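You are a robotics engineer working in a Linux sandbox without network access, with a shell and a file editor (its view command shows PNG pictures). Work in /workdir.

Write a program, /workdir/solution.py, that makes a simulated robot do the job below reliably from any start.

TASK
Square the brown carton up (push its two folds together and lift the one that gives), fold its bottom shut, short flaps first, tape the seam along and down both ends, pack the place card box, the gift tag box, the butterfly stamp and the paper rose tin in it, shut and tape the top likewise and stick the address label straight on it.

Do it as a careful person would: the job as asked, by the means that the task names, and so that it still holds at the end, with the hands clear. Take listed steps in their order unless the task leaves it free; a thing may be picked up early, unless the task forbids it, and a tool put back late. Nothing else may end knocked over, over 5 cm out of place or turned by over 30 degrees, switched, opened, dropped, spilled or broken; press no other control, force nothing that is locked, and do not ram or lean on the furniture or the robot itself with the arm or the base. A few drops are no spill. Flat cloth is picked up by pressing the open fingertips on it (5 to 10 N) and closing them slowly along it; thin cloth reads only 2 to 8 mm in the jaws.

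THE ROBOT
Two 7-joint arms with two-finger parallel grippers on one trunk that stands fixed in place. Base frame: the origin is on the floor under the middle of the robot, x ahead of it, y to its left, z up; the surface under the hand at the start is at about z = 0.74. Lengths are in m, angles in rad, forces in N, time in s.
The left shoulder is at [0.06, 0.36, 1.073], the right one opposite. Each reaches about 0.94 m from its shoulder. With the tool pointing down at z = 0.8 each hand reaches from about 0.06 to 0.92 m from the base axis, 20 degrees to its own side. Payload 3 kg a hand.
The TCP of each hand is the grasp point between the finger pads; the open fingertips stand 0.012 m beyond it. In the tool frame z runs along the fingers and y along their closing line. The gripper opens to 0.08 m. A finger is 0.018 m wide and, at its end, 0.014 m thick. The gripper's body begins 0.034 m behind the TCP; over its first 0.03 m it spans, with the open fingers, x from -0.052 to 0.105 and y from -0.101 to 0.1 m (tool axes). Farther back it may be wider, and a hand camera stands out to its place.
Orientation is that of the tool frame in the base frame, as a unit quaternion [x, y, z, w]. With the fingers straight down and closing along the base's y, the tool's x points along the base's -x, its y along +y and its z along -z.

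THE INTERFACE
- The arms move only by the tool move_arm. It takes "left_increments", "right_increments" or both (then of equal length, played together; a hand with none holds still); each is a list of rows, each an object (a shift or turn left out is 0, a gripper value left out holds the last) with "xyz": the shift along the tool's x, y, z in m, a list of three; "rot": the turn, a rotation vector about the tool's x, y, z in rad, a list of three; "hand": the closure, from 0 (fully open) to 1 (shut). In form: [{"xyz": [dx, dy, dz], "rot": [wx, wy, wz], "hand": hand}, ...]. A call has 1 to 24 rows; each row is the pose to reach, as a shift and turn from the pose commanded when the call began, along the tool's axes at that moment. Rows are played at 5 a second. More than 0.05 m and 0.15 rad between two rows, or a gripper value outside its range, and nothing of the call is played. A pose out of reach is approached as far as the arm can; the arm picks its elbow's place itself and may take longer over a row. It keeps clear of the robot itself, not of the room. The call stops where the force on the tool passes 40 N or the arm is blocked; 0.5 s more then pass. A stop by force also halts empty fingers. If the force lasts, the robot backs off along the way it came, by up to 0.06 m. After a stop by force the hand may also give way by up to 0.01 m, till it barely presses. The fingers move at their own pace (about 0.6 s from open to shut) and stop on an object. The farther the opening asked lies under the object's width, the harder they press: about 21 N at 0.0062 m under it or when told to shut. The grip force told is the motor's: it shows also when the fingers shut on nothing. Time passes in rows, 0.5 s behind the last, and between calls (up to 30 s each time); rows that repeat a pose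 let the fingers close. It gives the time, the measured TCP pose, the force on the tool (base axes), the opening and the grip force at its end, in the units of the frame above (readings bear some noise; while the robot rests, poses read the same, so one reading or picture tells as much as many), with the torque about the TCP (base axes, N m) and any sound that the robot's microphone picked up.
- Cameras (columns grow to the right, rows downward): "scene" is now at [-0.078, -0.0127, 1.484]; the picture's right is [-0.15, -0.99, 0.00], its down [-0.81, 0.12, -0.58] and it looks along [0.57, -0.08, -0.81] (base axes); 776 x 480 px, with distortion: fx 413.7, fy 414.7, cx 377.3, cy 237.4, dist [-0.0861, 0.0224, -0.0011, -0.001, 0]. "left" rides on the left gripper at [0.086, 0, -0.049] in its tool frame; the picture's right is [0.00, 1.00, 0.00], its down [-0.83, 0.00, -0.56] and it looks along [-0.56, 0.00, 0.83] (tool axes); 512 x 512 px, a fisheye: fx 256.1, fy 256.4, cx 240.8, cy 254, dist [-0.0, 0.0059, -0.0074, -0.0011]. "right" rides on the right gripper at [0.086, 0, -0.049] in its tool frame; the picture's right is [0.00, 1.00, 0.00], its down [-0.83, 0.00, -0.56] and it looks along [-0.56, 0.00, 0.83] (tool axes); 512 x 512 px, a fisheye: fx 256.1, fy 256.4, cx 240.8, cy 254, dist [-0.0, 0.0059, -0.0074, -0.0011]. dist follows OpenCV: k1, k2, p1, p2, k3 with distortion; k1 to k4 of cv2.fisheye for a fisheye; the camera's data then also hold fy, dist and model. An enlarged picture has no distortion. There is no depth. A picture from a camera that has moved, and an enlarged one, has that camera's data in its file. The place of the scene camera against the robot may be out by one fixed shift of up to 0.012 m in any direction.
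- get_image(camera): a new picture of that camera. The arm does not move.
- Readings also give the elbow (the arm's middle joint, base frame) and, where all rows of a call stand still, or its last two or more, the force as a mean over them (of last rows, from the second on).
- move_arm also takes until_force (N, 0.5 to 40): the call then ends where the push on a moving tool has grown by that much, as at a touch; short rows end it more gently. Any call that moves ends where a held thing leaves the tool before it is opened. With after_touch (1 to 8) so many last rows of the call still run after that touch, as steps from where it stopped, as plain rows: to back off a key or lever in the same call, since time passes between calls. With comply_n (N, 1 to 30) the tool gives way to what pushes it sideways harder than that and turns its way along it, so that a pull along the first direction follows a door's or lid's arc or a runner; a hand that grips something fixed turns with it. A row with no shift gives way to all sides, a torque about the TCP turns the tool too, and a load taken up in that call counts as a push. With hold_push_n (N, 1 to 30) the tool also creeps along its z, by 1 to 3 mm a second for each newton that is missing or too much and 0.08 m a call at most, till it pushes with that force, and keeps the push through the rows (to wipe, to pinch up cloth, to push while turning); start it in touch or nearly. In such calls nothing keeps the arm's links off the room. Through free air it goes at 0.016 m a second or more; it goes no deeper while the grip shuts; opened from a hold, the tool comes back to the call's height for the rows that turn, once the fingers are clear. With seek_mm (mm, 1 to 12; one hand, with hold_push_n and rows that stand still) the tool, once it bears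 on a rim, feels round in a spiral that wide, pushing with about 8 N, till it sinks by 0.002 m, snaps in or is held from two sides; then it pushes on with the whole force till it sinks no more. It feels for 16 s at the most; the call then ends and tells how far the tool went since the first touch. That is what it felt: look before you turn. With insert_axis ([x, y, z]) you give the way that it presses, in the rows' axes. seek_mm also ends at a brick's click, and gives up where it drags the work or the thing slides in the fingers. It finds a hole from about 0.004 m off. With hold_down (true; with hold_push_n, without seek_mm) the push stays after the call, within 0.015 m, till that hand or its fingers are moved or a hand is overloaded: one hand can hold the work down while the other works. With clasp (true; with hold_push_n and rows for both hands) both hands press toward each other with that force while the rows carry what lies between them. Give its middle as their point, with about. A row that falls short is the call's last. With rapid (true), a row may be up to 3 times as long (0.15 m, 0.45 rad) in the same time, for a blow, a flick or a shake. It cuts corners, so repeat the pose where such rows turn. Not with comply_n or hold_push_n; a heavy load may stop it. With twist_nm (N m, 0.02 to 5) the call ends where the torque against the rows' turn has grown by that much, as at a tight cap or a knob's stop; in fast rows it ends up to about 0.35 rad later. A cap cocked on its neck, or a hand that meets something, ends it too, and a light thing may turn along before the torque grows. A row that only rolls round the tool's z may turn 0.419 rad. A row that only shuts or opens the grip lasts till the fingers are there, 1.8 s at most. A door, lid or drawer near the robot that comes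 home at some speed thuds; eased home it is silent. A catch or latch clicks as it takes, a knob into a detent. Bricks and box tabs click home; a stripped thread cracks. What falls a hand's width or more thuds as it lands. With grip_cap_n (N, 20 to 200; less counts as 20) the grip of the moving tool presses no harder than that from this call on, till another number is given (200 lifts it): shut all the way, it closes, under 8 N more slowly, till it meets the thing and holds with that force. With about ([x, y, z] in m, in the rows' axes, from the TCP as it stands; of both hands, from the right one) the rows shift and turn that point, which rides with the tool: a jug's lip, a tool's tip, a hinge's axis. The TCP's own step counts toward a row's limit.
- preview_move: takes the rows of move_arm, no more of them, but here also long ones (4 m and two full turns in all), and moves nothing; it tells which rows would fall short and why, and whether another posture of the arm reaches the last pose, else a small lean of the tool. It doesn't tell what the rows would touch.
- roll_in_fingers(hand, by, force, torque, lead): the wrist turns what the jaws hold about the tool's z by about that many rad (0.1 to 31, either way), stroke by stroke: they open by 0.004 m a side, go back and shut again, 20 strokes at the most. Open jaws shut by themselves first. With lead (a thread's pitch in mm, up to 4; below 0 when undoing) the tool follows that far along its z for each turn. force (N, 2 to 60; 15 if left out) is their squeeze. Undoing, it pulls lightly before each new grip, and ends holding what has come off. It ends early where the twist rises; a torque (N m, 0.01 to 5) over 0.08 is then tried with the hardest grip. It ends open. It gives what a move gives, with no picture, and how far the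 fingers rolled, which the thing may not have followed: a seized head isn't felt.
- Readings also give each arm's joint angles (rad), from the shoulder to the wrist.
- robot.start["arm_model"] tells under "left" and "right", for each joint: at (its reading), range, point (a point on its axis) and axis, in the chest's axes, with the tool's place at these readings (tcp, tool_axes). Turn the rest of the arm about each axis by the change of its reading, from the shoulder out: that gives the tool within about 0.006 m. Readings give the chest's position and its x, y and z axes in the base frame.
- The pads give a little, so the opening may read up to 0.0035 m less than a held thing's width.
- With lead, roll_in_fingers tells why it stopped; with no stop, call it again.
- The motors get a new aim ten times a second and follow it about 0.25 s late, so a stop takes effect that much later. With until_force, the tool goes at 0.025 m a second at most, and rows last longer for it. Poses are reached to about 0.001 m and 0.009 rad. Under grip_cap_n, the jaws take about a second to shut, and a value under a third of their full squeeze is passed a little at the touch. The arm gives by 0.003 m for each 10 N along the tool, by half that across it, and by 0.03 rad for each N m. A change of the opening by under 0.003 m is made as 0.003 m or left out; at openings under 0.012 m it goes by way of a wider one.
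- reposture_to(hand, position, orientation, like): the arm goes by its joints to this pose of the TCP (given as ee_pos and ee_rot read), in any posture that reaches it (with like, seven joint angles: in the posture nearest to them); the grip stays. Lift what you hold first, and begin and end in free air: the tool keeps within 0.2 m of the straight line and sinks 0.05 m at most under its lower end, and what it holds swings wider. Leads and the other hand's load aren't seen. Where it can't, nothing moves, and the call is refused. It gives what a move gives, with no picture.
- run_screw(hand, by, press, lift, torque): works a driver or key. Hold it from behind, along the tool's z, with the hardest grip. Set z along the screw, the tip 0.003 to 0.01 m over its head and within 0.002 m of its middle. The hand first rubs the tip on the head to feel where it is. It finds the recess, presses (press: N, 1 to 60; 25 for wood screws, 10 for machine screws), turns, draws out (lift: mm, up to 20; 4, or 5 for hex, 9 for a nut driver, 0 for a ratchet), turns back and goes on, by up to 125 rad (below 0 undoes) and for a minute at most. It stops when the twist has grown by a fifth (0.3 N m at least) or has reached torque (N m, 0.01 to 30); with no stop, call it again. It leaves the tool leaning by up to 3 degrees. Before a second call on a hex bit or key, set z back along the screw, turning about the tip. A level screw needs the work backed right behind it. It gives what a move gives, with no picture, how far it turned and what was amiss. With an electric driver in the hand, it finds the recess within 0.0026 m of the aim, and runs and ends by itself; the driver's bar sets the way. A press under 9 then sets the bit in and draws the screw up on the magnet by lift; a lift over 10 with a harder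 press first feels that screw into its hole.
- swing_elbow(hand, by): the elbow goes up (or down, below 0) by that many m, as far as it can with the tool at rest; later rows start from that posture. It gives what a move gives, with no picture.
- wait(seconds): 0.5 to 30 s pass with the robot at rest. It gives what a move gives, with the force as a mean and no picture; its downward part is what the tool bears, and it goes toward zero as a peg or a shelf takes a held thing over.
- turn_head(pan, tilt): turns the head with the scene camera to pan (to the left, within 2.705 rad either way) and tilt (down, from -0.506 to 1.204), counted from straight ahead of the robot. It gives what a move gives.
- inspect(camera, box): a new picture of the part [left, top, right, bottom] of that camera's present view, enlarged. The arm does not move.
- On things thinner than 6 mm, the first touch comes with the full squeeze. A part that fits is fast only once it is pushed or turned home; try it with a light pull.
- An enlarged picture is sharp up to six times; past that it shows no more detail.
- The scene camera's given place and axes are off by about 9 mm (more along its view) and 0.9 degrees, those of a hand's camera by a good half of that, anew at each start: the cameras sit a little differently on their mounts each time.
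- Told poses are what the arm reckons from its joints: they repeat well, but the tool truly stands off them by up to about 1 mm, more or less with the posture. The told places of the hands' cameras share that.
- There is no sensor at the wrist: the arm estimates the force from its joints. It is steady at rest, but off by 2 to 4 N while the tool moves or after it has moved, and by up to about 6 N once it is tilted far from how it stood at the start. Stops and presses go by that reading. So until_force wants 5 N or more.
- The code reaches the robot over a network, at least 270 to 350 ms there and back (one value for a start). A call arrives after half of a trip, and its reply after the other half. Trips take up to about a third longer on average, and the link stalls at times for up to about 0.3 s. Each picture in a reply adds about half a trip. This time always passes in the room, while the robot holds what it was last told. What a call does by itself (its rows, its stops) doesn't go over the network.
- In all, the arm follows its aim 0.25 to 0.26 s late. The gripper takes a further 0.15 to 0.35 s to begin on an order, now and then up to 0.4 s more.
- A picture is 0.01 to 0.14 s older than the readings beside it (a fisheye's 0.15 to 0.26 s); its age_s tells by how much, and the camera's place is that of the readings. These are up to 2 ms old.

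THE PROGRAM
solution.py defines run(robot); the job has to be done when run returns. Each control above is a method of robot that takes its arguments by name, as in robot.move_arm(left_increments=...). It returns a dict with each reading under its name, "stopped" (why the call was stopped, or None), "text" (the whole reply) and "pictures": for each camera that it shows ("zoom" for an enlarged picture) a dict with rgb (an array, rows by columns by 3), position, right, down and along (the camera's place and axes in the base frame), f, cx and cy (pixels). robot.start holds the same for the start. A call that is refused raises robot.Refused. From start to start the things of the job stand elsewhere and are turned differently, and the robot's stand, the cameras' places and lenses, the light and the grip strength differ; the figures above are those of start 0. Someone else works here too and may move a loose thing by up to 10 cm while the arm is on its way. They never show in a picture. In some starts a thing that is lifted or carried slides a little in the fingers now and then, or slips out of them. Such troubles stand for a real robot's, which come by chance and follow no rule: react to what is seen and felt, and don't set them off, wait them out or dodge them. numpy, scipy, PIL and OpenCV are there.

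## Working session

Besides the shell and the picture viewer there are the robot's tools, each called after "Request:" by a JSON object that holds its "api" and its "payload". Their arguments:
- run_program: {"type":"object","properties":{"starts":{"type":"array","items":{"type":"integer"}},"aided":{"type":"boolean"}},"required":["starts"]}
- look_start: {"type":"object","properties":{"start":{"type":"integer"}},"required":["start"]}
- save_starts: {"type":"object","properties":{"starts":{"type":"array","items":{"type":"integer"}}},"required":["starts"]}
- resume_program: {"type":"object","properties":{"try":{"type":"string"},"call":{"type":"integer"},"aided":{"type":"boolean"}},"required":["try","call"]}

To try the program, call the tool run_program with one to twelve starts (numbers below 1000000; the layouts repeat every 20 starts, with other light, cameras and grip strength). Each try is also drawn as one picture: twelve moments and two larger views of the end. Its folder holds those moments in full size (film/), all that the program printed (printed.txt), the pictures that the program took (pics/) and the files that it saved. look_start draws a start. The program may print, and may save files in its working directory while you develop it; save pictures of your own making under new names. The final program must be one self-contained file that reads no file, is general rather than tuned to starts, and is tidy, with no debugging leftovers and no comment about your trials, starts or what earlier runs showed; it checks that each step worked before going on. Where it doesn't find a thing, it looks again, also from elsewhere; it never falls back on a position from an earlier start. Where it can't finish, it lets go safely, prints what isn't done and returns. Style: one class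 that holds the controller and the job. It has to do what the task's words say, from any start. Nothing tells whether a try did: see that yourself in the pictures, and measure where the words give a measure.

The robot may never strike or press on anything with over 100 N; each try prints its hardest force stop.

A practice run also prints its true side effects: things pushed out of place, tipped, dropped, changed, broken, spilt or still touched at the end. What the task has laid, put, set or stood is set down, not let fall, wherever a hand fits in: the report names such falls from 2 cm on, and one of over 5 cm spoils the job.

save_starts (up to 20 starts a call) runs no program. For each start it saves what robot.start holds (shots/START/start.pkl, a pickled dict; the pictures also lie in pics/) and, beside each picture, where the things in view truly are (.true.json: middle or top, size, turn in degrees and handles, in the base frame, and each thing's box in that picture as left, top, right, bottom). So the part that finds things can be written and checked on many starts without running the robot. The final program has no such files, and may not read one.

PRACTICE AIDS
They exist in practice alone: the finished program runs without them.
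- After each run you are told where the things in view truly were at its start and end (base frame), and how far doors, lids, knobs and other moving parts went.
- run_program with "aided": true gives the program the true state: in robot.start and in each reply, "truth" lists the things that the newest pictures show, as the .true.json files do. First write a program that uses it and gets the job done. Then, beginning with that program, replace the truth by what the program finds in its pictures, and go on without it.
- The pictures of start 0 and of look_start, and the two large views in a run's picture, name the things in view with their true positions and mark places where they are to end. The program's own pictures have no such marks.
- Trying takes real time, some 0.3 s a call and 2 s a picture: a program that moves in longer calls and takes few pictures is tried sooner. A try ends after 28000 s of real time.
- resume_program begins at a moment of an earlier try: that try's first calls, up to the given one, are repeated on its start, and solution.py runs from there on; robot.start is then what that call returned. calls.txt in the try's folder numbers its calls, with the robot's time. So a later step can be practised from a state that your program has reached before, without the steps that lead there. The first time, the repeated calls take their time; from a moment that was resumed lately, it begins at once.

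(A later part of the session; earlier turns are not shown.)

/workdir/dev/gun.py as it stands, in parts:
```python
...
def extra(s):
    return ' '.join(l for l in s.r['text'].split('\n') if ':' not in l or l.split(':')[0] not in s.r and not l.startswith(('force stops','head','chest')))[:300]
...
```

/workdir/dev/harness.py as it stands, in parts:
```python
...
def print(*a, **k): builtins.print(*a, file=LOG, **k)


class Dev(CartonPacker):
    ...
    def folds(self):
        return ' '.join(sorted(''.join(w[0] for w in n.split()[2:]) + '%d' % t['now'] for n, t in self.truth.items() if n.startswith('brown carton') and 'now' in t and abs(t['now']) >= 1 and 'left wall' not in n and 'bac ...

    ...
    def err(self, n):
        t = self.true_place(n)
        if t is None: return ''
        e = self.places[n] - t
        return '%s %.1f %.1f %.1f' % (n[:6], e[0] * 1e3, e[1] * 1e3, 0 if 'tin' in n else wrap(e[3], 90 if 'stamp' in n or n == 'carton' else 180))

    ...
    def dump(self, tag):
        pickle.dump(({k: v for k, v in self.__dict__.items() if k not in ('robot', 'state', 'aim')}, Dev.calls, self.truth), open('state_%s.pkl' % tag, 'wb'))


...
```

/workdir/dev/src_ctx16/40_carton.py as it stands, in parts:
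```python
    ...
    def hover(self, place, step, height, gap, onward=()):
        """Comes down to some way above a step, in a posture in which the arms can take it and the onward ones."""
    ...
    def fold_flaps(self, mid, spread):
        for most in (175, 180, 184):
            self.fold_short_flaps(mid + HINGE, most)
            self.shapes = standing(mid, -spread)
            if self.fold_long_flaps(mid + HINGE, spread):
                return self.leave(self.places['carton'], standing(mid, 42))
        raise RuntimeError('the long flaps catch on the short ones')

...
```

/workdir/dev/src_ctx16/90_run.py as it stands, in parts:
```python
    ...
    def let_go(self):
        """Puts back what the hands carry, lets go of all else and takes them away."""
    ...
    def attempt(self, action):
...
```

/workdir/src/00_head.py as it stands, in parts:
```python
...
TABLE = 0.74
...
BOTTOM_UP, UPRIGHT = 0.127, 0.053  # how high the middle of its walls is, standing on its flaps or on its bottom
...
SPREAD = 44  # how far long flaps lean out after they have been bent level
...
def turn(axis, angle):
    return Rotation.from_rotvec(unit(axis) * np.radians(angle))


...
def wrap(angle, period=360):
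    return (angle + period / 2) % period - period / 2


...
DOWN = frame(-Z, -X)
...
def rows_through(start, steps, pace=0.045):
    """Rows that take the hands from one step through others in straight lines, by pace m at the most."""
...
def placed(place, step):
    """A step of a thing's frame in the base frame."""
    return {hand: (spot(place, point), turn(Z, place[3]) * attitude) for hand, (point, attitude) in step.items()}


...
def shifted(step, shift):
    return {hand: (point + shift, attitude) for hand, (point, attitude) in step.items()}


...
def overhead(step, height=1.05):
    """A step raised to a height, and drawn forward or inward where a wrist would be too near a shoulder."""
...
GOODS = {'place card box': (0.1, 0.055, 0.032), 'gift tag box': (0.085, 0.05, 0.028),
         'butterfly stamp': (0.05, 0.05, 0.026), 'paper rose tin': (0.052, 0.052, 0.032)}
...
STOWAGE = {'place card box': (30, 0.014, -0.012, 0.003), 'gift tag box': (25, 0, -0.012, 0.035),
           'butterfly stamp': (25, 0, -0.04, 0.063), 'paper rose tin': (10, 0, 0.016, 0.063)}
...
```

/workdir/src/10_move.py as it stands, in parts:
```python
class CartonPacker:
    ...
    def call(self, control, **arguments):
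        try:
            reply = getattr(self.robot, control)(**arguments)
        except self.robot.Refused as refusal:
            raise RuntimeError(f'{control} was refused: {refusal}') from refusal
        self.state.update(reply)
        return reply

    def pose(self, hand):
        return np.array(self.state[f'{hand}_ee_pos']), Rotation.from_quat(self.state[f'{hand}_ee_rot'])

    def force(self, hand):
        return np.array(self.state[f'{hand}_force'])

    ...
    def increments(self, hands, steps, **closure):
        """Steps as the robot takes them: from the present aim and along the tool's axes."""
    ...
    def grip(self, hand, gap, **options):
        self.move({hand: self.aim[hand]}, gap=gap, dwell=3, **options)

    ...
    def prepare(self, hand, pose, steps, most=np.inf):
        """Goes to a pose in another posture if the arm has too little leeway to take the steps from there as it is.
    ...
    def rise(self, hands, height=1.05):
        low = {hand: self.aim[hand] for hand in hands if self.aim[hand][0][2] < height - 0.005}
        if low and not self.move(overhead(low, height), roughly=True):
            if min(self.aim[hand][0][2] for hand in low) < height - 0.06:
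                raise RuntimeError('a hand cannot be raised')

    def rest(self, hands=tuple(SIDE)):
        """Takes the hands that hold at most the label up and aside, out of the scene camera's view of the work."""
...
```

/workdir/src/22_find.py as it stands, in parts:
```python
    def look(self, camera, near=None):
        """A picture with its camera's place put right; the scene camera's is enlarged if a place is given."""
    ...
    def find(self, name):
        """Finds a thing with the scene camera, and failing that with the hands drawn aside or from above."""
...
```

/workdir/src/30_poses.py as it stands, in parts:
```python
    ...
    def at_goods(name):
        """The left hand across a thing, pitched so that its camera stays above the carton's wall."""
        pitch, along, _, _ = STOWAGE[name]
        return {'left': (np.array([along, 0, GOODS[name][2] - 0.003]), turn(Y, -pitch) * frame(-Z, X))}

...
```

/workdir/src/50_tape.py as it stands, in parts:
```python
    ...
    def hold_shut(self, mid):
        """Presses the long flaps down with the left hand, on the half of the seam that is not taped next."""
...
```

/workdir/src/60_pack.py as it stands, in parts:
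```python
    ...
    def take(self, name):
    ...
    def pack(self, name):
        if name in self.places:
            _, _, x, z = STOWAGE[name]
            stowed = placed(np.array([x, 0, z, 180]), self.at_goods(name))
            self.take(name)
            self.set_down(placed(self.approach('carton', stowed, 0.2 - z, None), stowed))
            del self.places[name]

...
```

```bash
cd /workdir; for s in 212 216 218 219; do echo == $s; grep -E "FAIL|TROUBLE at|Trouble|STOP|LABEL|ELBOW|MOVED|grippable|repose|pack|^    place" runs/104_start$s/log.txt | cut -c1-190 | head -50; done
```

```text
== 212
== 8 pack the place card box: call 308 t 687 [  0.525   0.185   0.74  -15.   ] bbf90 btf-46 fbf90 ftf-45 lbf89 ltf1 rbf89 rtf1 rw87 carton 3.0 1.0 0.0
    place [-11.   1.  20.  74.   0.]
== 9 pack the gift tag box: call 323 t 720 [  0.525   0.185   0.74  -15.   ] bbf90 btf-46 fbf90 ftf-45 lbf89 ltf1 rbf89 rtf1 rw87 carton 3.0 1.0 0.0
    place [-11.   1.  20.  74.   0.] gift  [-11.   0.  50.  75.   0.]
== 10 pack the butterfly stamp: call 338 t 750 [  0.525   0.185   0.74  -15.   ] bbf90 btf-46 fbf90 ftf-45 lbf89 ltf1 rbf89 rtf1 rw87 carton 3.0 1.0 0.0
    place [-11.   1.  20.  74.   0.] gift  [-11.   0.  50.  75.   0.] butte [-38.  -1.  77.  75.   0.]
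== 11 pack the paper rose tin: call 353 t 781 [  0.525   0.185   0.74  -15.   ] bbf90 btf-46 fbf90 ftf-45 lbf89 ltf1 rbf89 rtf1 rw87 carton 3.0 1.0 0.0
    place [-11.   1.  20.  74.   0.] gift  [-11.   0.  50.  75.   0.] butte [-38.  -1.  77.  75.   0.] paper [18. -0. 80. 99.  0.]
  #535 STOP stopped in row 4 (left hand): the held thing left the tool; the commanded pose is now the measured one ['lay_label', 'peel_label', 'play', 'move']
LABEL off [13. -2.  2.] yaw 0.0 [0.845, 0.845]
== 216
  #139 repose right ['prepare', 'prepare'] [ 0.8 -0.6 -0.4  2.6 -0.8  0.7 -2.1] it found no way there; nothing moved
  #220 repose right ['prepare', 'prepare'] [ 0.8 -0.6 -0.3  2.6 -0.7  0.7 -2.1] it found no way there; nothing moved
== 8 pack the place card box: call 296 t 687 [  0.52    0.225   0.74  -15.   ] bbf90 btf-46 fbf90 ftf-46 lbf89 ltf1 rbf89 rw87 carton 1.0 0.5 0.0
    place [  -9.   -0.   20. -105.    0.]
== 9 pack the gift tag box: call 311 t 721 [  0.52    0.225   0.74  -15.   ] bbf90 btf-46 fbf90 ftf-46 lbf89 ltf1 rbf89 rw87 carton 1.0 0.5 0.0
    place [  -9.   -1.   20. -105.    0.] gift  [-10.   0.  50.  75.   0.]
== 10 pack the butterfly stamp: call 326 t 753 [  0.52    0.225   0.74  -15.   ] bbf90 btf-46 fbf90 ftf-46 lbf89 ltf1 rbf89 rw87 carton 1.0 0.5 0.0
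    place [  -9.   -1.   20. -105.    0.] gift  [-10.   0.  50.  74.   0.] butte [ -39.   -0.   77. -105.    0.]
== 11 pack the paper rose tin: call 341 t 785 [  0.52    0.225   0.74  -15.   ] bbf90 btf-46 fbf90 ftf-46 lbf89 ltf1 rbf89 rw87 carton 1.0 0.5 0.0
    place [  -9.   -1.   20. -105.    0.] gift  [-10.   0.  50.  74.   0.] butte [ -39.   -0.   77. -105.    0.] paper [16.  0. 80. 30.  0.]
  #400 repose right ['prepare', 'prepare'] [ 0.7 -0.6 -0.3  2.6 -0.7  0.7 -2.2] it found no way there; nothing moved
LABEL off [-6. -2.  2.] yaw 0.0 [0.845, 0.845]
== 218
== 8 pack the place card box: call 294 t 652 [  0.42   0.01   0.74 -15.  ] bbf90 btf-42 fbf90 ftf-43 lbf89 ltf1 rbf89 rtf1 rw87 carton -1.0 1.0 0.0
    place [-13.   1.  20.  75.   0.]
  #302 STOP stopped in row 5 (left hand): the held thing left the tool; the commanded pose is now the measured one ['pack', 'take', 'shift', 'move']
TROUBLE at call 302 t 666 ['<lambda>:1675', 'pack:1534', 'take:1518', 'shift:373', 'move:350', 'check_loads:370']
Trouble: the gift tag box slipped out of the left hand.
== 9 pack the gift tag box: call 329 t 716 [  0.42   0.01   0.74 -15.  ] bbf90 btf-42 fbf90 ftf-43 lbf89 ltf1 rbf89 rtf1 rw87 carton -1.0 1.0 0.0
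    place [-13.   1.  20.  75.   0.] gift  [-11.   1.  50.  75.   0.]
== 10 pack the butterfly stamp: call 344 t 747 [  0.42   0.01   0.74 -15.  ] bbf90 btf-42 fbf90 ftf-43 lbf89 ltf1 rbf89 rtf1 rw87 carton -1.0 1.0 0.0
    place [-13.   1.  20.  75.   0.] gift  [-11.   1.  50.  75.   0.] butte [-38.   0.  77. 165.   0.]
  #354 STRAIN pack left 2.02 -> 0.00 (best 0.00) [-0.7  0.8  1.7  2.  -0.7  1.4  1. ]
== 11 pack the paper rose tin: call 361 t 780 [  0.42   0.01   0.74 -15.  ] bbf90 btf-42 fbf90 ftf-43 lbf89 ltf1 rbf89 rtf1 rw87 carton -1.0 1.0 0.0
    place [-13.   1.  20.  75.   0.] gift  [-11.   1.  50.  75.   0.] butte [-38.   0.  77. 165.   0.] paper [ 16.   1.  80. 148.   0.]
  #362 repose right ['prepare', 'prepare'] [ 0.4 -0.5  0.   2.7  0.7  0.7  0.2] it found no way there; nothing moved
  #363 repose right ['prepare', 'prepare'] [-1.5  1.4  1.9  2.7 -1.1  1.   1.4] it found no way there; nothing moved
LABEL off [ 5. -4.  2.] yaw -1.0 [0.845, 0.845]
== 219
  #296 STRAIN pack left 2.00 -> 0.00 (best 0.00) [-1.1  0.7  1.8  2.2 -0.4  1.6  0.7]
== 8 pack the place card box: call 303 t 715 [  0.425   0.145   0.74  -15.   ] bbf90 btf-43 fbf90 ftf-43 lbf89 ltf1 rbf89 rtf1 rw87 carton -1.0 3.5 0.0
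    place [-13.  -0.  20.  75.   0.]
== 9 pack the gift tag box: call 318 t 746 [  0.425   0.145   0.74  -15.   ] bbf90 btf-43 fbf90 ftf-43 lbf89 ltf1 rbf89 rtf1 rw87 carton -1.0 3.5 0.0
    place [-13.  -0.  20.  75.   0.] gift  [-12.  -0.  50.  74.   0.]
== 10 pack the butterfly stamp: call 333 t 777 [  0.425   0.145   0.74  -15.   ] bbf90 btf-43 fbf90 ftf-43 lbf89 ltf1 rbf89 rtf1 rw87 carton -1.0 3.5 0.0
    place [-13.  -0.  20.  75.   0.] gift  [-12.  -0.  50.  75.   0.] butte [-41.   1.  77.  75.   0.]
  #340 STOP stopped in row 5 (left hand): the held thing left the tool; the commanded pose is now the measured one ['pack', 'take', 'shift', 'move']
TROUBLE at call 340 t 790 ['<lambda>:1675', 'pack:1534', 'take:1518', 'shift:373', 'move:350', 'check_loads:370']
Trouble: the paper rose tin slipped out of the left hand.
== 11 pack the paper rose tin: call 365 t 834 [  0.425   0.145   0.74  -15.   ] bbf90 btf-43 fbf90 ftf-43 lbf89 ltf1 rbf89 rtf1 rw87 carton -1.0 3.5 0.0
    place [-13.  -0.  20.  75.   0.] gift  [-12.  -0.  50.  74.   0.] butte [-41.   1.  77.  75.   0.] paper [ 14.  -0.  80. 103.   0.]
  #421 STOP stopped in row 21 (right hand): the force on the tool changed by as much as was asked; the commanded pose now lies on th ['tape_half', 'put_gun_down', 'play', 'move']
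LABEL off [ 4. -4.  2.] yaw 0.0 [0.845, 0.845]
```

```bash
cd /workdir; cat > dev/x37.py <<'E'


def EXTRA(s):
    if START == 212:
        s.stray = 'place card box'; s.places[s.stray] = np.append(s.pose('left')[0][:2], (TABLE, 0)); s.let_go()
    for n in list(GOODS)[:2]:
        print(n, s.attempt(lambda: s.pack(n)), Dev.calls)
        print('   ', *['%s %s' % (n[:5], np.round(np.r_[turn(Z, -s.places['carton'][3]).apply(s.truth[n]['centre'] - s.places['carton'][:3]) * 1e3, s.truth[n]['yaw'] or 0, s.truth[n].get('tilt', 0)])) for n in GOODS if n not in s.places])
E
sed -n 338,352p runs/098_start212/calls.txt | tr '\n' ';'; echo; ls runs/098_start218/pics | grep png | awk -F_ '$1>270 && $1<345' | tr '\n' ' '; sed -n 525,543p runs/098_start216/calls.txt | tr '\n' ';';  ls runs/098_start216/pics | grep png | awk -F_ '$1>400' | tr '\n' ' '; cat > /tmp/b.sh <<'E'
#!/bin/bash
# b.sh start stage extra verbose
cd /workdir; (echo; echo "START=$1"; cat dev/$3) > /tmp/extra.py; python3 tools/build.py $2 $2 -r 104_start$1 -v "$4" -x /tmp/extra.py
E
chmod +x /tmp/b.sh; cp /tmp/b.sh tools/b.sh; tools/b.sh 212 7 x37.py grippable,S
```

```text
272_zoom.png 275_zoom.png 289_zoom.png 293_zoom.png 307_zoom.png 311_zoom.png 319_zoom.png 321_left.png 328_left.png 332_left.png 338_left.png 344_left.png 525 1146.7 s move_arm;526 1149.7 s reposture_to;527 1150.8 s move_arm;528 1151.2 s inspect;529 1153.0 s move_arm;530 1154.0 s move_arm;531 1154.3 s get_image;532 1158.5 s move_arm;533 1158.8 s get_image;534 1161.8 s move_arm;535 1164.5 s reposture_to;536 1165.6 s move_arm;537 1167.5 s move_arm;538 1169.3 s move_arm;539 1170.7 s move_arm;540 1171.8 s move_arm;401_left.png 407_zoom.png 414_zoom.png 424_zoom.png 434_zoom.png 436_right.png 441_zoom.png 445_zoom.png 448_right.png 451_right.png 480_scene.png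 481_zoom.png 484_scene.png 486_left.png 491_right.png 498_right.png 505_right.png 513_right.png 520_scene.png 521_zoom.png 524_scene.png 526_right.png 532_right.png 536_zoom.png 539_scene.png 541_right.png 547_right.png 551_zoom.png 554_scene.png 556_right.png 562_right.png 566_zoom.png 569_scene.png 571_right.png 577_right.png 581_zoom.png 584_scene.png 586_right.png resume 104_start212 call 293
```

Request:
{"api": "resume_program", "payload": {"try": "098_start212", "call": 344, "aided": true}}

```text
refused: call: 1 to 320 in that try
```

```bash
cd /workdir; cut -c1-230 runs/105*/log.txt | head -70
```

```text
cut: 'runs/105*/log.txt': No such file or directory
```

```bash
cd /workdir; tail -24 runs/098_start212/calls.txt | tr '\n' ';'; echo; echo; grep -n "image\|inspect" runs/098_start218/calls.txt | awk -F: '$1>255 && $1<330' | cut -d: -f2 | tr '\n' ';'; echo; echo; sed -n 438,480p runs/098_start216/calls.txt | tr '\n' ';'
```

```text
297 653.1 s move_arm;298 655.1 s move_arm;299 657.5 s move_arm;300 659.3 s move_arm;301 661.1 s move_arm;302 662.5 s move_arm;303 664.1 s move_arm;304 664.4 s get_image;305 665.7 s inspect;306 668.1 s move_arm;307 668.4 s get_image;308 670.4 s move_arm;309 673.5 s move_arm;310 675.3 s move_arm;311 677.1 s move_arm;312 679.1 s move_arm;313 680.9 s move_arm;314 683.3 s reposture_to;315 685.6 s move_arm;316 687.4 s move_arm;317 689.2 s move_arm;318 691.2 s move_arm;319 693.4 s reposture_to;320 694.4 s move_arm;

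266 586.7 s inspect;269 594.2 s inspect;277 614.9 s inspect;279 619.6 s get_image;285 628.6 s get_image;289 634.8 s get_image;295 644.3 s get_image;301 654.0 s get_image;308 664.8 s get_image;318 682.9 s get_image;324 692.4 s get_image;

438 983.5 s move_arm;439 983.8 s get_image;440 985.3 s move_arm;441 986.9 s move_arm;442 988.0 s move_arm;443 991.4 s move_arm;444 993.5 s reposture_to;445 995.8 s move_arm;446 996.1 s get_image;447 997.6 s move_arm;448 999.2 s move_arm;449 1000.4 s move_arm;450 1003.7 s move_arm;451 1005.3 s reposture_to;452 1007.5 s move_arm;453 1007.9 s get_image;454 1009.4 s move_arm;455 1010.9 s move_arm;456 1012.1 s move_arm;457 1015.5 s move_arm;458 1018.2 s reposture_to;459 1020.6 s move_arm;460 1020.9 s get_image;461 1022.5 s move_arm;462 1024.4 s move_arm;463 1026.2 s move_arm;464 1029.9 s move_arm;465 1033.6 s reposture_to;466 1035.4 s move_arm;467 1035.8 s get_image;468 1038.3 s inspect;469 1040.0 s move_arm;470 1041.1 s move_arm;471 1041.4 s get_image;472 1044.6 s move_arm;473 1045.0 s get_image;474 1047.2 s move_arm;475 1049.5 s reposture_to;476 1050.5 s move_arm;477 1055.7 s reposture_to;478 1057.9 s move_arm;479 1058.3 s get_image;480 1061.4 s move_arm;
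```

Request:
{"api": "resume_program", "payload": {"try": "098_start212", "call": 299, "aided": true}}

```text
start 212: the program ran to its end; ended at 779 s after 66 calls; force stops 0; side effects: none; picture: runs/105_start212/film.png
truly, at the start (base frame, m): brown carton middle [0.487, 0.25, 0.742], turned -83.0 degrees; place card box middle [0.551, 0.504, 0.762], turned 99.0 degrees; brown carton inside top [0.443, 0.245, 0.818], turned -83.0 degrees; gift tag box middle [0.534, 0.597, 0.76], turned 99.0 degrees; butterfly stamp middle [0.681, 0.524, 0.759], turned 104.0 degrees; paper rose tin middle [0.667, 0.617, 0.762], turned 99.0 degrees; address label middle [0.476, -0.317, 0.815], turned -105.0 degrees; carton leaflet middle [0.776, 0.078, 0.873], turned -95.0 degrees; brown carton back top flap middle [0.593, 0.111, 0.751], turned to 0.0 degrees (shut 90.0, open 0.0); order board middle [0.605, 0.56, 0.743], turned 99.0 degrees; brown carton back wall middle [0.505, 0.101, 0.751], turned to 178.0 degrees (shut 90.0, open 0.0); brown carton left wall middle [0.483, 0.285, 0.748], turned to 2.0 degrees (shut 90.0, open 0.0); brown carton left bottom flap middle [0.399, 0.275, 0.748], turned to 0.0 degrees (shut 90.0, open 0.0); red parcel tape gun middle [0.477, -0.132, 0.769], turned 10.0 degrees; brown carton left top flap middle [0.568, 0.295, 0.748], turned to 0.0 degrees (shut 90.0, open 0.0); brown carton back bottom flap middle [0.416, 0.091, 0.751], turned to 0.0 degrees (shut 90.0, open 0.0)
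truly, at the end (base frame, m): brown carton middle [0.442, 0.177, 0.792], turned 77.0 degrees; place card box middle [0.505, 0.163, 0.76], turned -103.0 degrees; brown carton inside top [0.516, 0.159, 0.748], turned 77.0 degrees; gift tag box middle [0.505, 0.163, 0.79], turned 77.0 degrees; butterfly stamp middle [0.681, 0.524, 0.759], turned 104.0 degrees; paper rose tin middle [0.667, 0.617, 0.762], turned 99.0 degrees; address label middle [0.476, -0.317, 0.815], turned -105.0 degrees; brown carton front top flap middle [0.415, 0.183, 0.87], turned to -45.5 degrees (shut 90.0, open 0.0); brown carton left top flap middle [0.492, 0.054, 0.877], turned to 1.4 degrees (shut 90.0, open 0.0); brown carton right top flap middle [0.542, 0.27, 0.877], turned to 1.5 degrees (shut 90.0, open 0.0); brown carton back top flap middle [0.619, 0.142, 0.87], turned to -45.5 degrees (shut 90.0, open 0.0); brown carton back wall middle [0.593, 0.148, 0.792], turned to 92.5 degrees (shut 90.0, open 0.0); brown carton left wall middle [0.492, 0.053, 0.792], turned to 87.5 degrees (shut 90.0, open 0.0); brown carton right wall middle [0.542, 0.271, 0.792], turned to 87.5 degrees (shut 90.0, open 0.0); brown carton front bottom flap middle [0.479, 0.168, 0.742], turned to 90.2 degrees (shut 90.0, open 0.0); brown carton back bottom flap middle [0.556, 0.157, 0.742], turned to 90.1 degrees (shut 90.0, open 0.0)
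truly, parts that move: brown carton back top flap turns from 90 (shut) to 0 (open) degrees: 0 at the start, -86.5 to 1.6 on the way, -45.5 at the end; brown carton back wall turns from 90 (shut) to 0 (open) degrees: 178 at the start, 45.2 to 178 on the way, 92.5 at the end; brown carton left wall turns from 90 (shut) to 0 (open) degrees: 2 at the start, 2 to 134.8 on the way, 87.5 at the end; brown carton left bottom flap turns from 90 (shut) to 0 (open) degrees: 0 at the start, 0 to 169.3 on the way, 89.9 at the end; brown carton left top flap turns from 90 (shut) to 0 (open) degrees: 0 at the start, 0 to 2.2 on the way, 1.4 at the end; brown carton back bottom flap turns from 90 (shut) to 0 (open) degrees: 0 at the start, 0 to 90.3 on the way, 90.1 at the end; brown carton front top flap turns from 90 (shut) to 0 (open) degrees: 0 at the start, -86.9 to 1.5 on the way, -45.5 at the end; brown carton front bottom flap turns from 90 (shut) to 0 (open) degrees: 0 at the start, 0 to 90.3 on the way, 90.2 at the end
```

```bash
cd /workdir; cut -c1-230 runs/105*/log.txt | head -70; tools/b.sh 218 7 x37.py grippable,S
```

```text
  #304 see place card box True score 0.62 moved [-0.9 -1.9  1.6] err place  -2.0 -4.7 0.6
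  #306 see butterfly stamp True score 0.65 moved [-5.9 -1.9  0.6] err butter -6.3 -2.5 0.9
  #306 see paper rose tin True score 0.61 moved [-4.1 -1.6  0. ] err paper  -5.2 -2.0 0.0
  #306 see gift tag box True score 0.47 moved [-2.2 -1.2 -0.8] err gift t -3.5 -4.0 0.3
  #309 see place card box True score 0.94 moved [-0.3  2.2  0.7] err place  -1.2 0.1 1.7
  #310 grippable:1276 l[-0.2 -0.3  0.8] 0.000  
  #311 grippable:1277 l[ 1.2 -1.1  1.8] 0.000  
  #312 grippable:1278 l[ 0.8 -1.2  1.6] 0.000  
  #313 grippable:1278 l[ 0.6 -0.8  1.9] 0.000  
  #314 grippable:1278 l[-1.2 -0.3  9. ] 0.000  
  #315 grippable:1278 l[-1.7 -0.1 12.6] 0.000  
  #316 grippable:1279 l[ 4.  -4.3 10.9] 0.000  
  #317 grippable:1279 l[ 3.1 -2.7 11.3] 0.000  
  #318 grippable:1281 l[-0.4 -0.1  0.7] 0.000  
  #321 see butterfly stamp True score 0.62 moved [0.3 2.5 2.3] err butter -6.0 0.0 3.2
  #321 see paper rose tin False score 0.49 moved [0. 0. 0.] err paper  -5.2 -2.0 0.0
  #321 see gift tag box True score 0.49 moved [0.6 1.9 0.8] err gift t -2.8 -2.1 1.0
  #321 see place card box True score 0.89 moved [ 1.2 -3.4 -0.7] err place  -0.6 -2.5 1.0
  #325 see place card box True score 0.92 moved [0.3 2.8 0. ] err place  -0.3 0.3 1.0
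  #328 see place card box True score 0.63 moved [0.6 1.2 0.7] err place  0.3 1.5 1.7
  #330 INHAND place card box [-20.  -1.   3.] tilt 180 gap 0.0540 take
  #333 see carton True score 0.41 moved [ -9.7 -24.4   2.4] err carton -2.2 -1.9 0.4
  #336 see carton True score 0.42 moved [ -9.7 -24.7   2.4] err carton -2.2 -2.2 0.4
  #339 see carton True score 0.40 moved [0.3 0.  0.1] err carton -1.9 -2.2 0.5
place card box True 344
    place [ -11.    0.   20. -103.  180.]
  #346 see gift tag box True score 0.48 moved [1.6 1.2 0. ] err gift t -1.3 -0.9 1.0
  #349 see gift tag box True score 0.65 moved [-1.6  1.6  1.1] err gift t -2.8 0.7 2.2
  #351 INHAND gift tag box [-6. -0. 10.] tilt 0 gap 0.0490 take
  #354 see carton True score 0.39 moved [ 0.3  0.3 -0.1] err carton -1.9 -1.9 0.3
gift tag box True 359
    place [ -11.    0.   20. -103.  180.] gift  [-11.   0.  50.  77.   0.]
resume 104_start218 call 279
```

Request:
{"api": "resume_program", "payload": {"try": "098_start218", "call": 285, "aided": true}}

```text
start 218: the program ran to its end; ended at 720 s after 53 calls; force stops 0; side effects: none; picture: runs/106_start218/film.png
truly, at the start (base frame, m): brown carton middle [0.452, 0.01, 0.742], turned -79.0 degrees; place card box middle [0.463, 0.24, 0.762], turned 148.0 degrees; brown carton inside top [0.408, 0.001, 0.818], turned -79.0 degrees; gift tag box middle [0.382, 0.287, 0.76], turned 148.0 degrees; butterfly stamp middle [0.533, 0.352, 0.759], turned 153.0 degrees; paper rose tin middle [0.453, 0.402, 0.762], turned 148.0 degrees; address label middle [0.501, -0.527, 0.815], turned -70.0 degrees; order board middle [0.456, 0.317, 0.743], turned 148.0 degrees; carton leaflet middle [0.767, 0.033, 0.873], turned -94.0 degrees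; brown carton back top flap middle [0.567, -0.121, 0.751], turned to 0.0 degrees (shut 90.0, open 0.0); brown carton left wall middle [0.445, 0.044, 0.748], turned to 2.0 degrees (shut 90.0, open 0.0); brown carton left top flap middle [0.528, 0.06, 0.748], turned to 0.0 degrees (shut 90.0, open 0.0); brown carton left bottom flap middle [0.362, 0.028, 0.748], turned to 0.0 degrees (shut 90.0, open 0.0); brown carton back wall middle [0.48, -0.138, 0.751], turned to 178.0 degrees (shut 90.0, open 0.0); brown carton front top flap middle [0.539, 0.026, 0.742], turned to 0.0 degrees (shut 90.0, open 0.0); red parcel tape gun middle [0.487, -0.323, 0.769], turned 6.0 degrees
truly, at the end (base frame, m): brown carton middle [0.35, 0.024, 0.792], turned 75.0 degrees; place card box middle [0.41, 0.013, 0.76], turned 75.0 degrees; brown carton inside top [0.424, 0.004, 0.748], turned 75.0 degrees; gift tag box middle [0.41, 0.012, 0.79], turned 76.0 degrees; butterfly stamp middle [0.533, 0.352, 0.759], turned 153.0 degrees; paper rose tin middle [0.453, 0.402, 0.762], turned 148.0 degrees; address label middle [0.501, -0.527, 0.815], turned -70.0 degrees; brown carton front top flap middle [0.324, 0.031, 0.871], turned to -43.8 degrees (shut 90.0, open 0.0); brown carton right top flap middle [0.453, 0.115, 0.877], turned to 1.4 degrees (shut 90.0, open 0.0); brown carton left top flap middle [0.396, -0.1, 0.877], turned to 1.4 degrees (shut 90.0, open 0.0); brown carton back top flap middle [0.525, -0.016, 0.871], turned to -43.9 degrees (shut 90.0, open 0.0); brown carton back wall middle [0.5, -0.009, 0.792], turned to 92.5 degrees (shut 90.0, open 0.0); brown carton right wall middle [0.454, 0.115, 0.792], turned to 87.5 degrees (shut 90.0, open 0.0); brown carton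 left wall middle [0.396, -0.101, 0.792], turned to 87.5 degrees (shut 90.0, open 0.0); brown carton front bottom flap middle [0.387, 0.014, 0.742], turned to 90.2 degrees (shut 90.0, open 0.0); brown carton back bottom flap middle [0.463, 0.0, 0.742], turned to 90.1 degrees (shut 90.0, open 0.0)
truly, parts that move: brown carton back top flap turns from 90 (shut) to 0 (open) degrees: 0 at the start, -88.1 to 1.1 on the way, -43.9 at the end; brown carton left wall turns from 90 (shut) to 0 (open) degrees: 2 at the start, 2 to 134.7 on the way, 87.5 at the end; brown carton left top flap turns from 90 (shut) to 0 (open) degrees: 0 at the start, 0 to 2.4 on the way, 1.4 at the end; brown carton left bottom flap turns from 90 (shut) to 0 (open) degrees: 0 at the start, 0 to 170.2 on the way, 89.9 at the end; brown carton back wall turns from 90 (shut) to 0 (open) degrees: 178 at the start, 45.3 to 178 on the way, 92.5 at the end; brown carton front top flap turns from 90 (shut) to 0 (open) degrees: 0 at the start, -88.2 to 1.5 on the way, -43.8 at the end; brown carton back bottom flap turns from 90 (shut) to 0 (open) degrees: 0 at the start, -1.1 to 90.3 on the way, 90.1 at the end; brown carton front bottom flap turns from 90 (shut) to 0 (open) degrees: 0 at the start, -0.9 to 90.3 on the way, 90.2 at the end
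```

```bash
cd /workdir; cut -c1-230 runs/106*/log.txt | head -70
```

```text
  #283 see place card box True score 0.83 moved [-22.5  19.4  -4.9] err place  -0.9 -1.5 -0.1
  #286 see butterfly stamp True score 0.73 moved [-0.9 -0.3  0. ] err butter -2.3 -1.8 -0.9
  #286 see gift tag box True score 0.51 moved [-1.2 -0.3  0.4] err gift t -3.5 -0.0 0.3
  #286 see place card box True score 0.97 moved [-1.6  0.9 -0.3] err place  -2.4 -0.6 -0.4
  #286 see paper rose tin True score 0.96 moved [-0.6  0.   0. ] err paper  -0.8 -0.7 0.0
  #290 see place card box True score 0.59 moved [ 0.3 -0.3  0.3] err place  -2.1 -0.9 -0.1
  #291 grippable:1276 l[0.2 1.3 0. ] 0.000  
  #292 grippable:1277 l[-0.6  0.   0.9] 0.000  
  #293 grippable:1278 l[-0.2  0.1 -0.6] 0.000  
  #294 grippable:1278 l[-1.2  0.5  0.3] 0.000  
  #295 grippable:1278 l[-2.3  2.   7.3] 0.000  
  #296 grippable:1278 l[-3.2  2.7 12.6] 0.000  
  #297 grippable:1279 l[-5.9  5.3 12.1] 0.000  
  #298 grippable:1281 l[ 0.2  0.4 -0.3] 0.000  
  #301 see butterfly stamp True score 0.75 moved [0.6 0.  1.1] err butter -1.7 -1.8 0.2
  #301 see gift tag box True score 0.66 moved [ 0.9 -0.3 -0.8] err gift t -2.6 -0.3 -0.4
  #301 see place card box True score 0.94 moved [-1.2  0.   0.3] err place  -1.7 -0.6 0.2
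  #301 see paper rose tin True score 0.96 moved [0.6 0.  0. ] err paper  -0.2 -0.7 0.0
  #304 see place card box True score 0.86 moved [ 0.6 -0.9 -0.7] err place  -1.1 -1.5 -0.4
  #307 see place card box True score 0.45 moved [ 3.7  5.6 -0.3] err place  2.7 4.1 -0.7
  #309 INHAND place card box [-20.   0.   4.] tilt 0 gap 0.0540 take
  #312 see carton True score 0.44 moved [ 2.5 -2.5  0.2] err carton -2.5 0.0 0.2
place card box True 317
    place [-10.   0.  20.  75.   0.]
  #319 see gift tag box True score 0.69 moved [ 0.9 -0.6 -0.4] err gift t -1.6 -1.0 -0.8
  #322 see gift tag box True score 0.69 moved [0.3 0.3 0.8] err gift t -1.3 -0.6 -0.0
  #324 INHAND gift tag box [-6.  1.  9.] tilt 0 gap 0.0486 take
  #327 see carton True score 0.47 moved [ 1.6 -4.5 -0.5] err carton -3.4 -2.0 -0.5
gift tag box True 332
    place [-10.   0.  20.  75.   0.] gift  [-10.  -1.  50.  76.   0.]
```

```bash
cd /workdir; cat > dev/x38.py <<'E'


def EXTRA(s):
    s.look('scene'); s.find('carton'); print(s.places['carton'], s.err('carton'))
    s.stray = 'gun'; s.places['gun'] = np.array([0.55, -0.05, TABLE, 0])
    print(s.attempt(lambda: None)); s.look('scene'); t = s.truth['red parcel tape gun']; print('END', s.places['gun'], s.gun_home, t['centre'], t['tilt'], t['yaw']); s.find('carton')
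E
tools/b.sh 216 12 x38.py grippable,S,retrieve_gun
```

```text
resume 104_start216 call 362
```

Request:
{"api": "resume_program", "payload": {"try": "098_start216", "call": 466, "aided": true}}

```text
start 216: the program ran to its end; ended at 1083 s after 46 calls; force stops 2, the hardest at 40 N; side effects: oc gun on the floor; picture: runs/107_start216/film.png
truly, at the start (base frame, m): brown carton middle [0.51, 0.17, 0.742], turned -90.0 degrees; place card box middle [0.686, 0.567, 0.762], turned -45.0 degrees; brown carton inside top [0.465, 0.17, 0.818], turned -90.0 degrees; gift tag box middle [0.755, 0.503, 0.76], turned -45.0 degrees; butterfly stamp middle [0.593, 0.473, 0.759], turned -40.0 degrees; paper rose tin middle [0.66, 0.407, 0.762], turned -45.0 degrees; address label middle [0.544, -0.335, 0.815], turned -90.0 degrees; brown carton back wall middle [0.51, 0.02, 0.751], turned to 178.0 degrees (shut 90.0, open 0.0); brown carton back bottom flap middle [0.421, 0.02, 0.751], turned to 0.0 degrees (shut 90.0, open 0.0); brown carton back top flap middle [0.599, 0.02, 0.751], turned to 0.0 degrees (shut 90.0, open 0.0); brown carton front bottom flap middle [0.421, 0.17, 0.742], turned to 0.0 degrees (shut 90.0, open 0.0); brown carton left wall middle [0.51, 0.205, 0.748], turned to 2.0 degrees (shut 90.0, open 0.0); brown carton left bottom flap middle [0.425, 0.205, 0.748], turned to 0.0 degrees (shut 90.0, open 0.0); brown carton front top flap middle [0.599, 0.17, 0.742], turned to 0.0 degrees (shut 90.0, open 0.0); brown carton left top flap middle [0.595, 0.205, 0.748], turned to 0.0 degrees (shut 90.0, open 0.0); red parcel tape gun middle [0.53, -0.19, 0.769], turned 0.0 degrees
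truly, at the end (base frame, m): brown carton middle [0.437, 0.249, 0.792], turned 71.0 degrees; place card box middle [0.497, 0.23, 0.759], turned -109.0 degrees; gift tag box middle [0.499, 0.23, 0.789], turned 71.0 degrees; butterfly stamp middle [0.472, 0.24, 0.816], turned -109.0 degrees; paper rose tin middle [0.524, 0.222, 0.819], turned 26.0 degrees; address label middle [0.544, -0.335, 0.815], turned -90.0 degrees; brown carton right top flap middle [0.536, 0.296, 0.84], turned to 89.1 degrees (shut 90.0, open 0.0); brown carton back top flap middle [0.555, 0.214, 0.866], turned to 53.3 degrees (shut 90.0, open 0.0); brown carton front top flap middle [0.465, 0.239, 0.866], turned to 53.1 degrees (shut 90.0, open 0.0); label feeder middle [0.57, -0.335, 0.777], turned -90.0 degrees; brown carton back wall middle [0.584, 0.204, 0.792], turned to 92.5 degrees (shut 90.0, open 0.0); brown carton right bottom flap middle [0.536, 0.296, 0.745], turned to 89.7 degrees (shut 90.0, open 0.0); order board middle [0.676, 0.49, 0.743], turned -45.0 degrees; brown carton left top flap middle [0.485, 0.157, 0.839], turned to 90.8 degrees (shut 90.0, open 0.0); brown carton back bottom flap middle [0.548, 0.217, 0.742], turned to 90.0 degrees (shut 90.0, open 0.0); brown carton front bottom flap middle [0.473, 0.236, 0.742], turned to 90.0 degrees (shut 90.0, open 0.0)
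truly, parts that move: brown carton back wall turns from 90 (shut) to 0 (open) degrees: 178 at the start, 45.6 to 178 on the way, 92.5 at the end; brown carton back bottom flap turns from 90 (shut) to 0 (open) degrees: 0 at the start, 0 to 90.3 on the way, 90 at the end; brown carton back top flap turns from 90 (shut) to 0 (open) degrees: 0 at the start, -87.3 to 90.3 on the way, 53.3 at the end; brown carton front bottom flap turns from 90 (shut) to 0 (open) degrees: 0 at the start, 0 to 90.3 on the way, 90 at the end; brown carton left wall turns from 90 (shut) to 0 (open) degrees: 2 at the start, 2 to 134.4 on the way, 87.5 at the end; brown carton left bottom flap turns from 90 (shut) to 0 (open) degrees: 0 at the start, 0 to 168 on the way, 89.7 at the end; brown carton front top flap turns from 90 (shut) to 0 (open) degrees: 0 at the start, -86.3 to 90.3 on the way, 53.1 at the end; brown carton left top flap turns from 90 (shut) to 0 (open) degrees: 0 at the start, 0 to 170.9 on the way, 90.8 at the end
```

```bash
cd /workdir; cut -c1-230 runs/107*/log.txt | head -70
```

```text
  #364 see carton True score 0.70 moved [-10.3   3.1  -4.1] err carton -0.8 1.6 -0.1
[  0.51    0.228   0.74  -19.067] carton -0.8 1.6 -0.1
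  #366 see upturned gun False score 0.08 moved [0. 0. 0.] err upturn 48.3 369.4 56.0
  #369 see upturned gun False score 0.14 moved [0. 0. 0.] err upturn 48.3 369.4 56.0
  #371 see upturned gun False score 0.13 moved [0. 0. 0.] err upturn 48.3 369.4 56.0
TROUBLE at call 373 t 1037 ['find_stray:687', 'find:668']
TROUBLE left [0.599 0.401 1.079] [-2.  -2.7  0.2] [-1.58  0.59  1.7   2.04 -0.61  1.25  0.36]
TROUBLE right [ 0.601 -0.4    1.079] [-1.2 -0.2  0.9] [-1.58  0.56  1.7   2.04 -0.6   1.25  0.35]
Trouble: the upturned gun is not to be seen.
  #380 see upturned gun False score 0.08 moved [0. 0. 0.] err upturn 173.9 492.4 -51.3
  #383 see upturned gun False score 0.12 moved [0. 0. 0.] err upturn 173.9 492.4 -51.3
  #385 see upturned gun False score 0.10 moved [0. 0. 0.] err upturn 173.9 492.4 -51.3
TROUBLE at call 387 t 1056 ['find_stray:687', 'find:668']
TROUBLE left [0.6   0.401 1.08 ] [-1.8 -1.4 -1. ] [-1.58  0.57  1.7   2.04 -0.61  1.24  0.36]
TROUBLE right [ 0.601 -0.4    1.079] [-1.4 -0.5  0.4] [-1.58  0.56  1.7   2.04 -0.59  1.24  0.35]
Trouble: the upturned gun is not to be seen.
  #394 see upturned gun False score 0.07 moved [0. 0. 0.] err upturn 164.9 411.7 48.3
  #397 see upturned gun False score 0.10 moved [0. 0. 0.] err upturn 164.9 411.7 48.3
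  #399 see upturned gun False score 0.08 moved [0. 0. 0.] err upturn 164.9 411.7 48.3
TROUBLE at call 401 t 1075 ['find_stray:687', 'find:668']
TROUBLE left [0.6   0.401 1.08 ] [-1.8 -3.7 -1.1] [-1.58  0.58  1.7   2.04 -0.61  1.25  0.36]
TROUBLE right [ 0.601 -0.4    1.079] [-0.8  0.1 -0.5] [-1.58  0.56  1.7   2.04 -0.59  1.24  0.35]
Trouble: the upturned gun is not to be seen.
False
END [  0.579   0.209   0.74  222.27 ] [ 0.438 -0.206  0.74  -0.217] [0.509, -0.196, 0.769] 0 -6.0
  #408 see carton True score 0.71 moved [0. 0. 0.] err carton -0.8 1.6 -0.1
```

```bash
cd /workdir; cat dev/x34.py; sed -n '/def dump/,/^def run/p' dev/harness.py
```

```text
def EXTRA(s):
    rng = np.random.default_rng(int(abs(s.places['gun'][0]) * 1e6))
    def tell(tag):
        s.look('scene'); t = s.truth['red parcel tape gun']
        print(tag, '#%d' % Dev.calls, np.round(t['centre'], 3), 'h', np.round(t['handles'][0], 3), 'yaw', t['yaw'], 'tilt', t['tilt'], t['foot_top_z'])
    for n in range(5):
        s.hold_shut(BOTTOM_UP)
        goal = placed(s.places['carton'], s.with_roller(0.17, BOTTOM_UP + LID + 0.08, 45))
        step = s.at_gun(*GUN_HELD)
        for _ in range(6):
            s.slide_gun(lambda: s.gun_stand([step], 'site', 'carton'))
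            if s.grasp_gun(step, [s.over_gun(s.places['gun'], goal), goal]): break
        s.held['right'], s.gun_left = 'gun', s.places['gun']
        try:
            s.shift(['right'], 0.04 * Z, pace=0.008)
            rows = rows_through({'right': s.aim['right']}, [s.over_gun(s.places['gun'], goal), goal])
            k = rng.integers(1, len(rows))
            inc = s.increments(['right'], rows[:k + 3])
            for r in inc['right_increments'][max(k - 2, 0):]: r['hand'] = 0.62
            s.call('move_arm', **inc); s.aim['right'] = s.pose('right')
            print('DROP', n, 'row', k, 'of', len(rows), s.aim['right'][0])
            s.grip('right', 0)
        except RuntimeError as e:
            s.recover(e)
        tell('LIES'); s.dump('d%d' % n)
        ok = s.attempt(lambda: None)
        tell('AFTER %s' % ok)
        if not ok or s.truth['red parcel tape gun']['tilt'] > 5: break
        s.rest()
    def dump(self, tag):
        pickle.dump(({k: v for k, v in self.__dict__.items() if k not in ('robot', 'state', 'aim')}, Dev.calls, self.truth), open('state_%s.pkl' % tag, 'wb'))


def run(robot):
```

```bash
cd /workdir; cat > dev/x39.py <<'E'


def EXTRA(s):
    rng = np.random.default_rng(int(abs(s.places['gun'][0]) * 1e6)); target = list(GOODS)[int(s.places['gun'][1] * 1e6) % 4]
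    def rel(n):
        t = s.truth[n]; return '%s %s' % (n[:5], np.round(np.r_[turn(Z, -s.places['carton'][3]).apply(t['centre'] - s.places['carton'][:3]) * 1e3, wrap((t['yaw'] or 0) - s.places['carton'][3] + 90, 180), t.get('tilt', 0)]))
    def peek():
        s.hover(s.places['carton'], {'left': (np.array([0.03, 0.06, 0.3]), DOWN)}, 0, 0.08); s.look('left'); s.rest(); s.look('scene')
    for n in GOODS:
        _, _, x, z = STOWAGE[n]; stowed = placed(np.array([x, 0, z, 180]), s.at_goods(n))
        try:
            s.take(n)
            goal = placed(s.places['carton'], shifted(stowed, (0.2 - z) * Z)); above = overhead(goal, 1.05)
            s.rise(goal, 1.05); s.prepare('left', above['left'], [goal])
            rows = rows_through({'left': s.aim['left']}, [above, above, goal])
            ys = np.array([turn(Z, -s.places['carton'][3]).apply(r['left'][0] - s.places['carton'][:3])[1] for r in rows])
            ks = np.flatnonzero(ys < 0.11) if n == target else np.flatnonzero((ys > 0.13) & (ys < 0.26))
            k = int(rng.choice(ks)) if len(ks) else 0
            inc = s.increments(['left'], rows[:k + 2])
            for r in inc['left_increments'][max(k - 1, 0):]: r['hand'] = 0.1
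            s.call('move_arm', **inc); s.aim['left'] = s.pose('left')
            print('DROP', n, 'row', k, 'of', len(rows), 'y %.3f' % ys[k], s.aim['left'][0]); s.grip('left', 0)
        except RuntimeError as e:
            s.let_go()
        keep = dict(s.places); peek(); print('  LIES', rel(n)); s.dump('d' + n[:2])
        ok = s.attempt(lambda: None); print('  FOUND', ok, 'IN' if n not in s.places else 'OUT')
        ok = ok and s.attempt(lambda: s.pack(n)); peek(); print('  PACKED', ok, *[rel(m) for m in GOODS if m not in s.places])
        if not ok: return
    print('FOLD', s.attempt(lambda: s.fold_flaps(UPRIGHT, SPREAD)), s.folds())
    s.attempt(lambda: s.hold_shut(UPRIGHT)); print('HELD', s.folds(), s.force('left')); s.let_go()
E
python3 tools/build.py 0 7 -v x -x dev/x39.py
```

```text
(no output)
```

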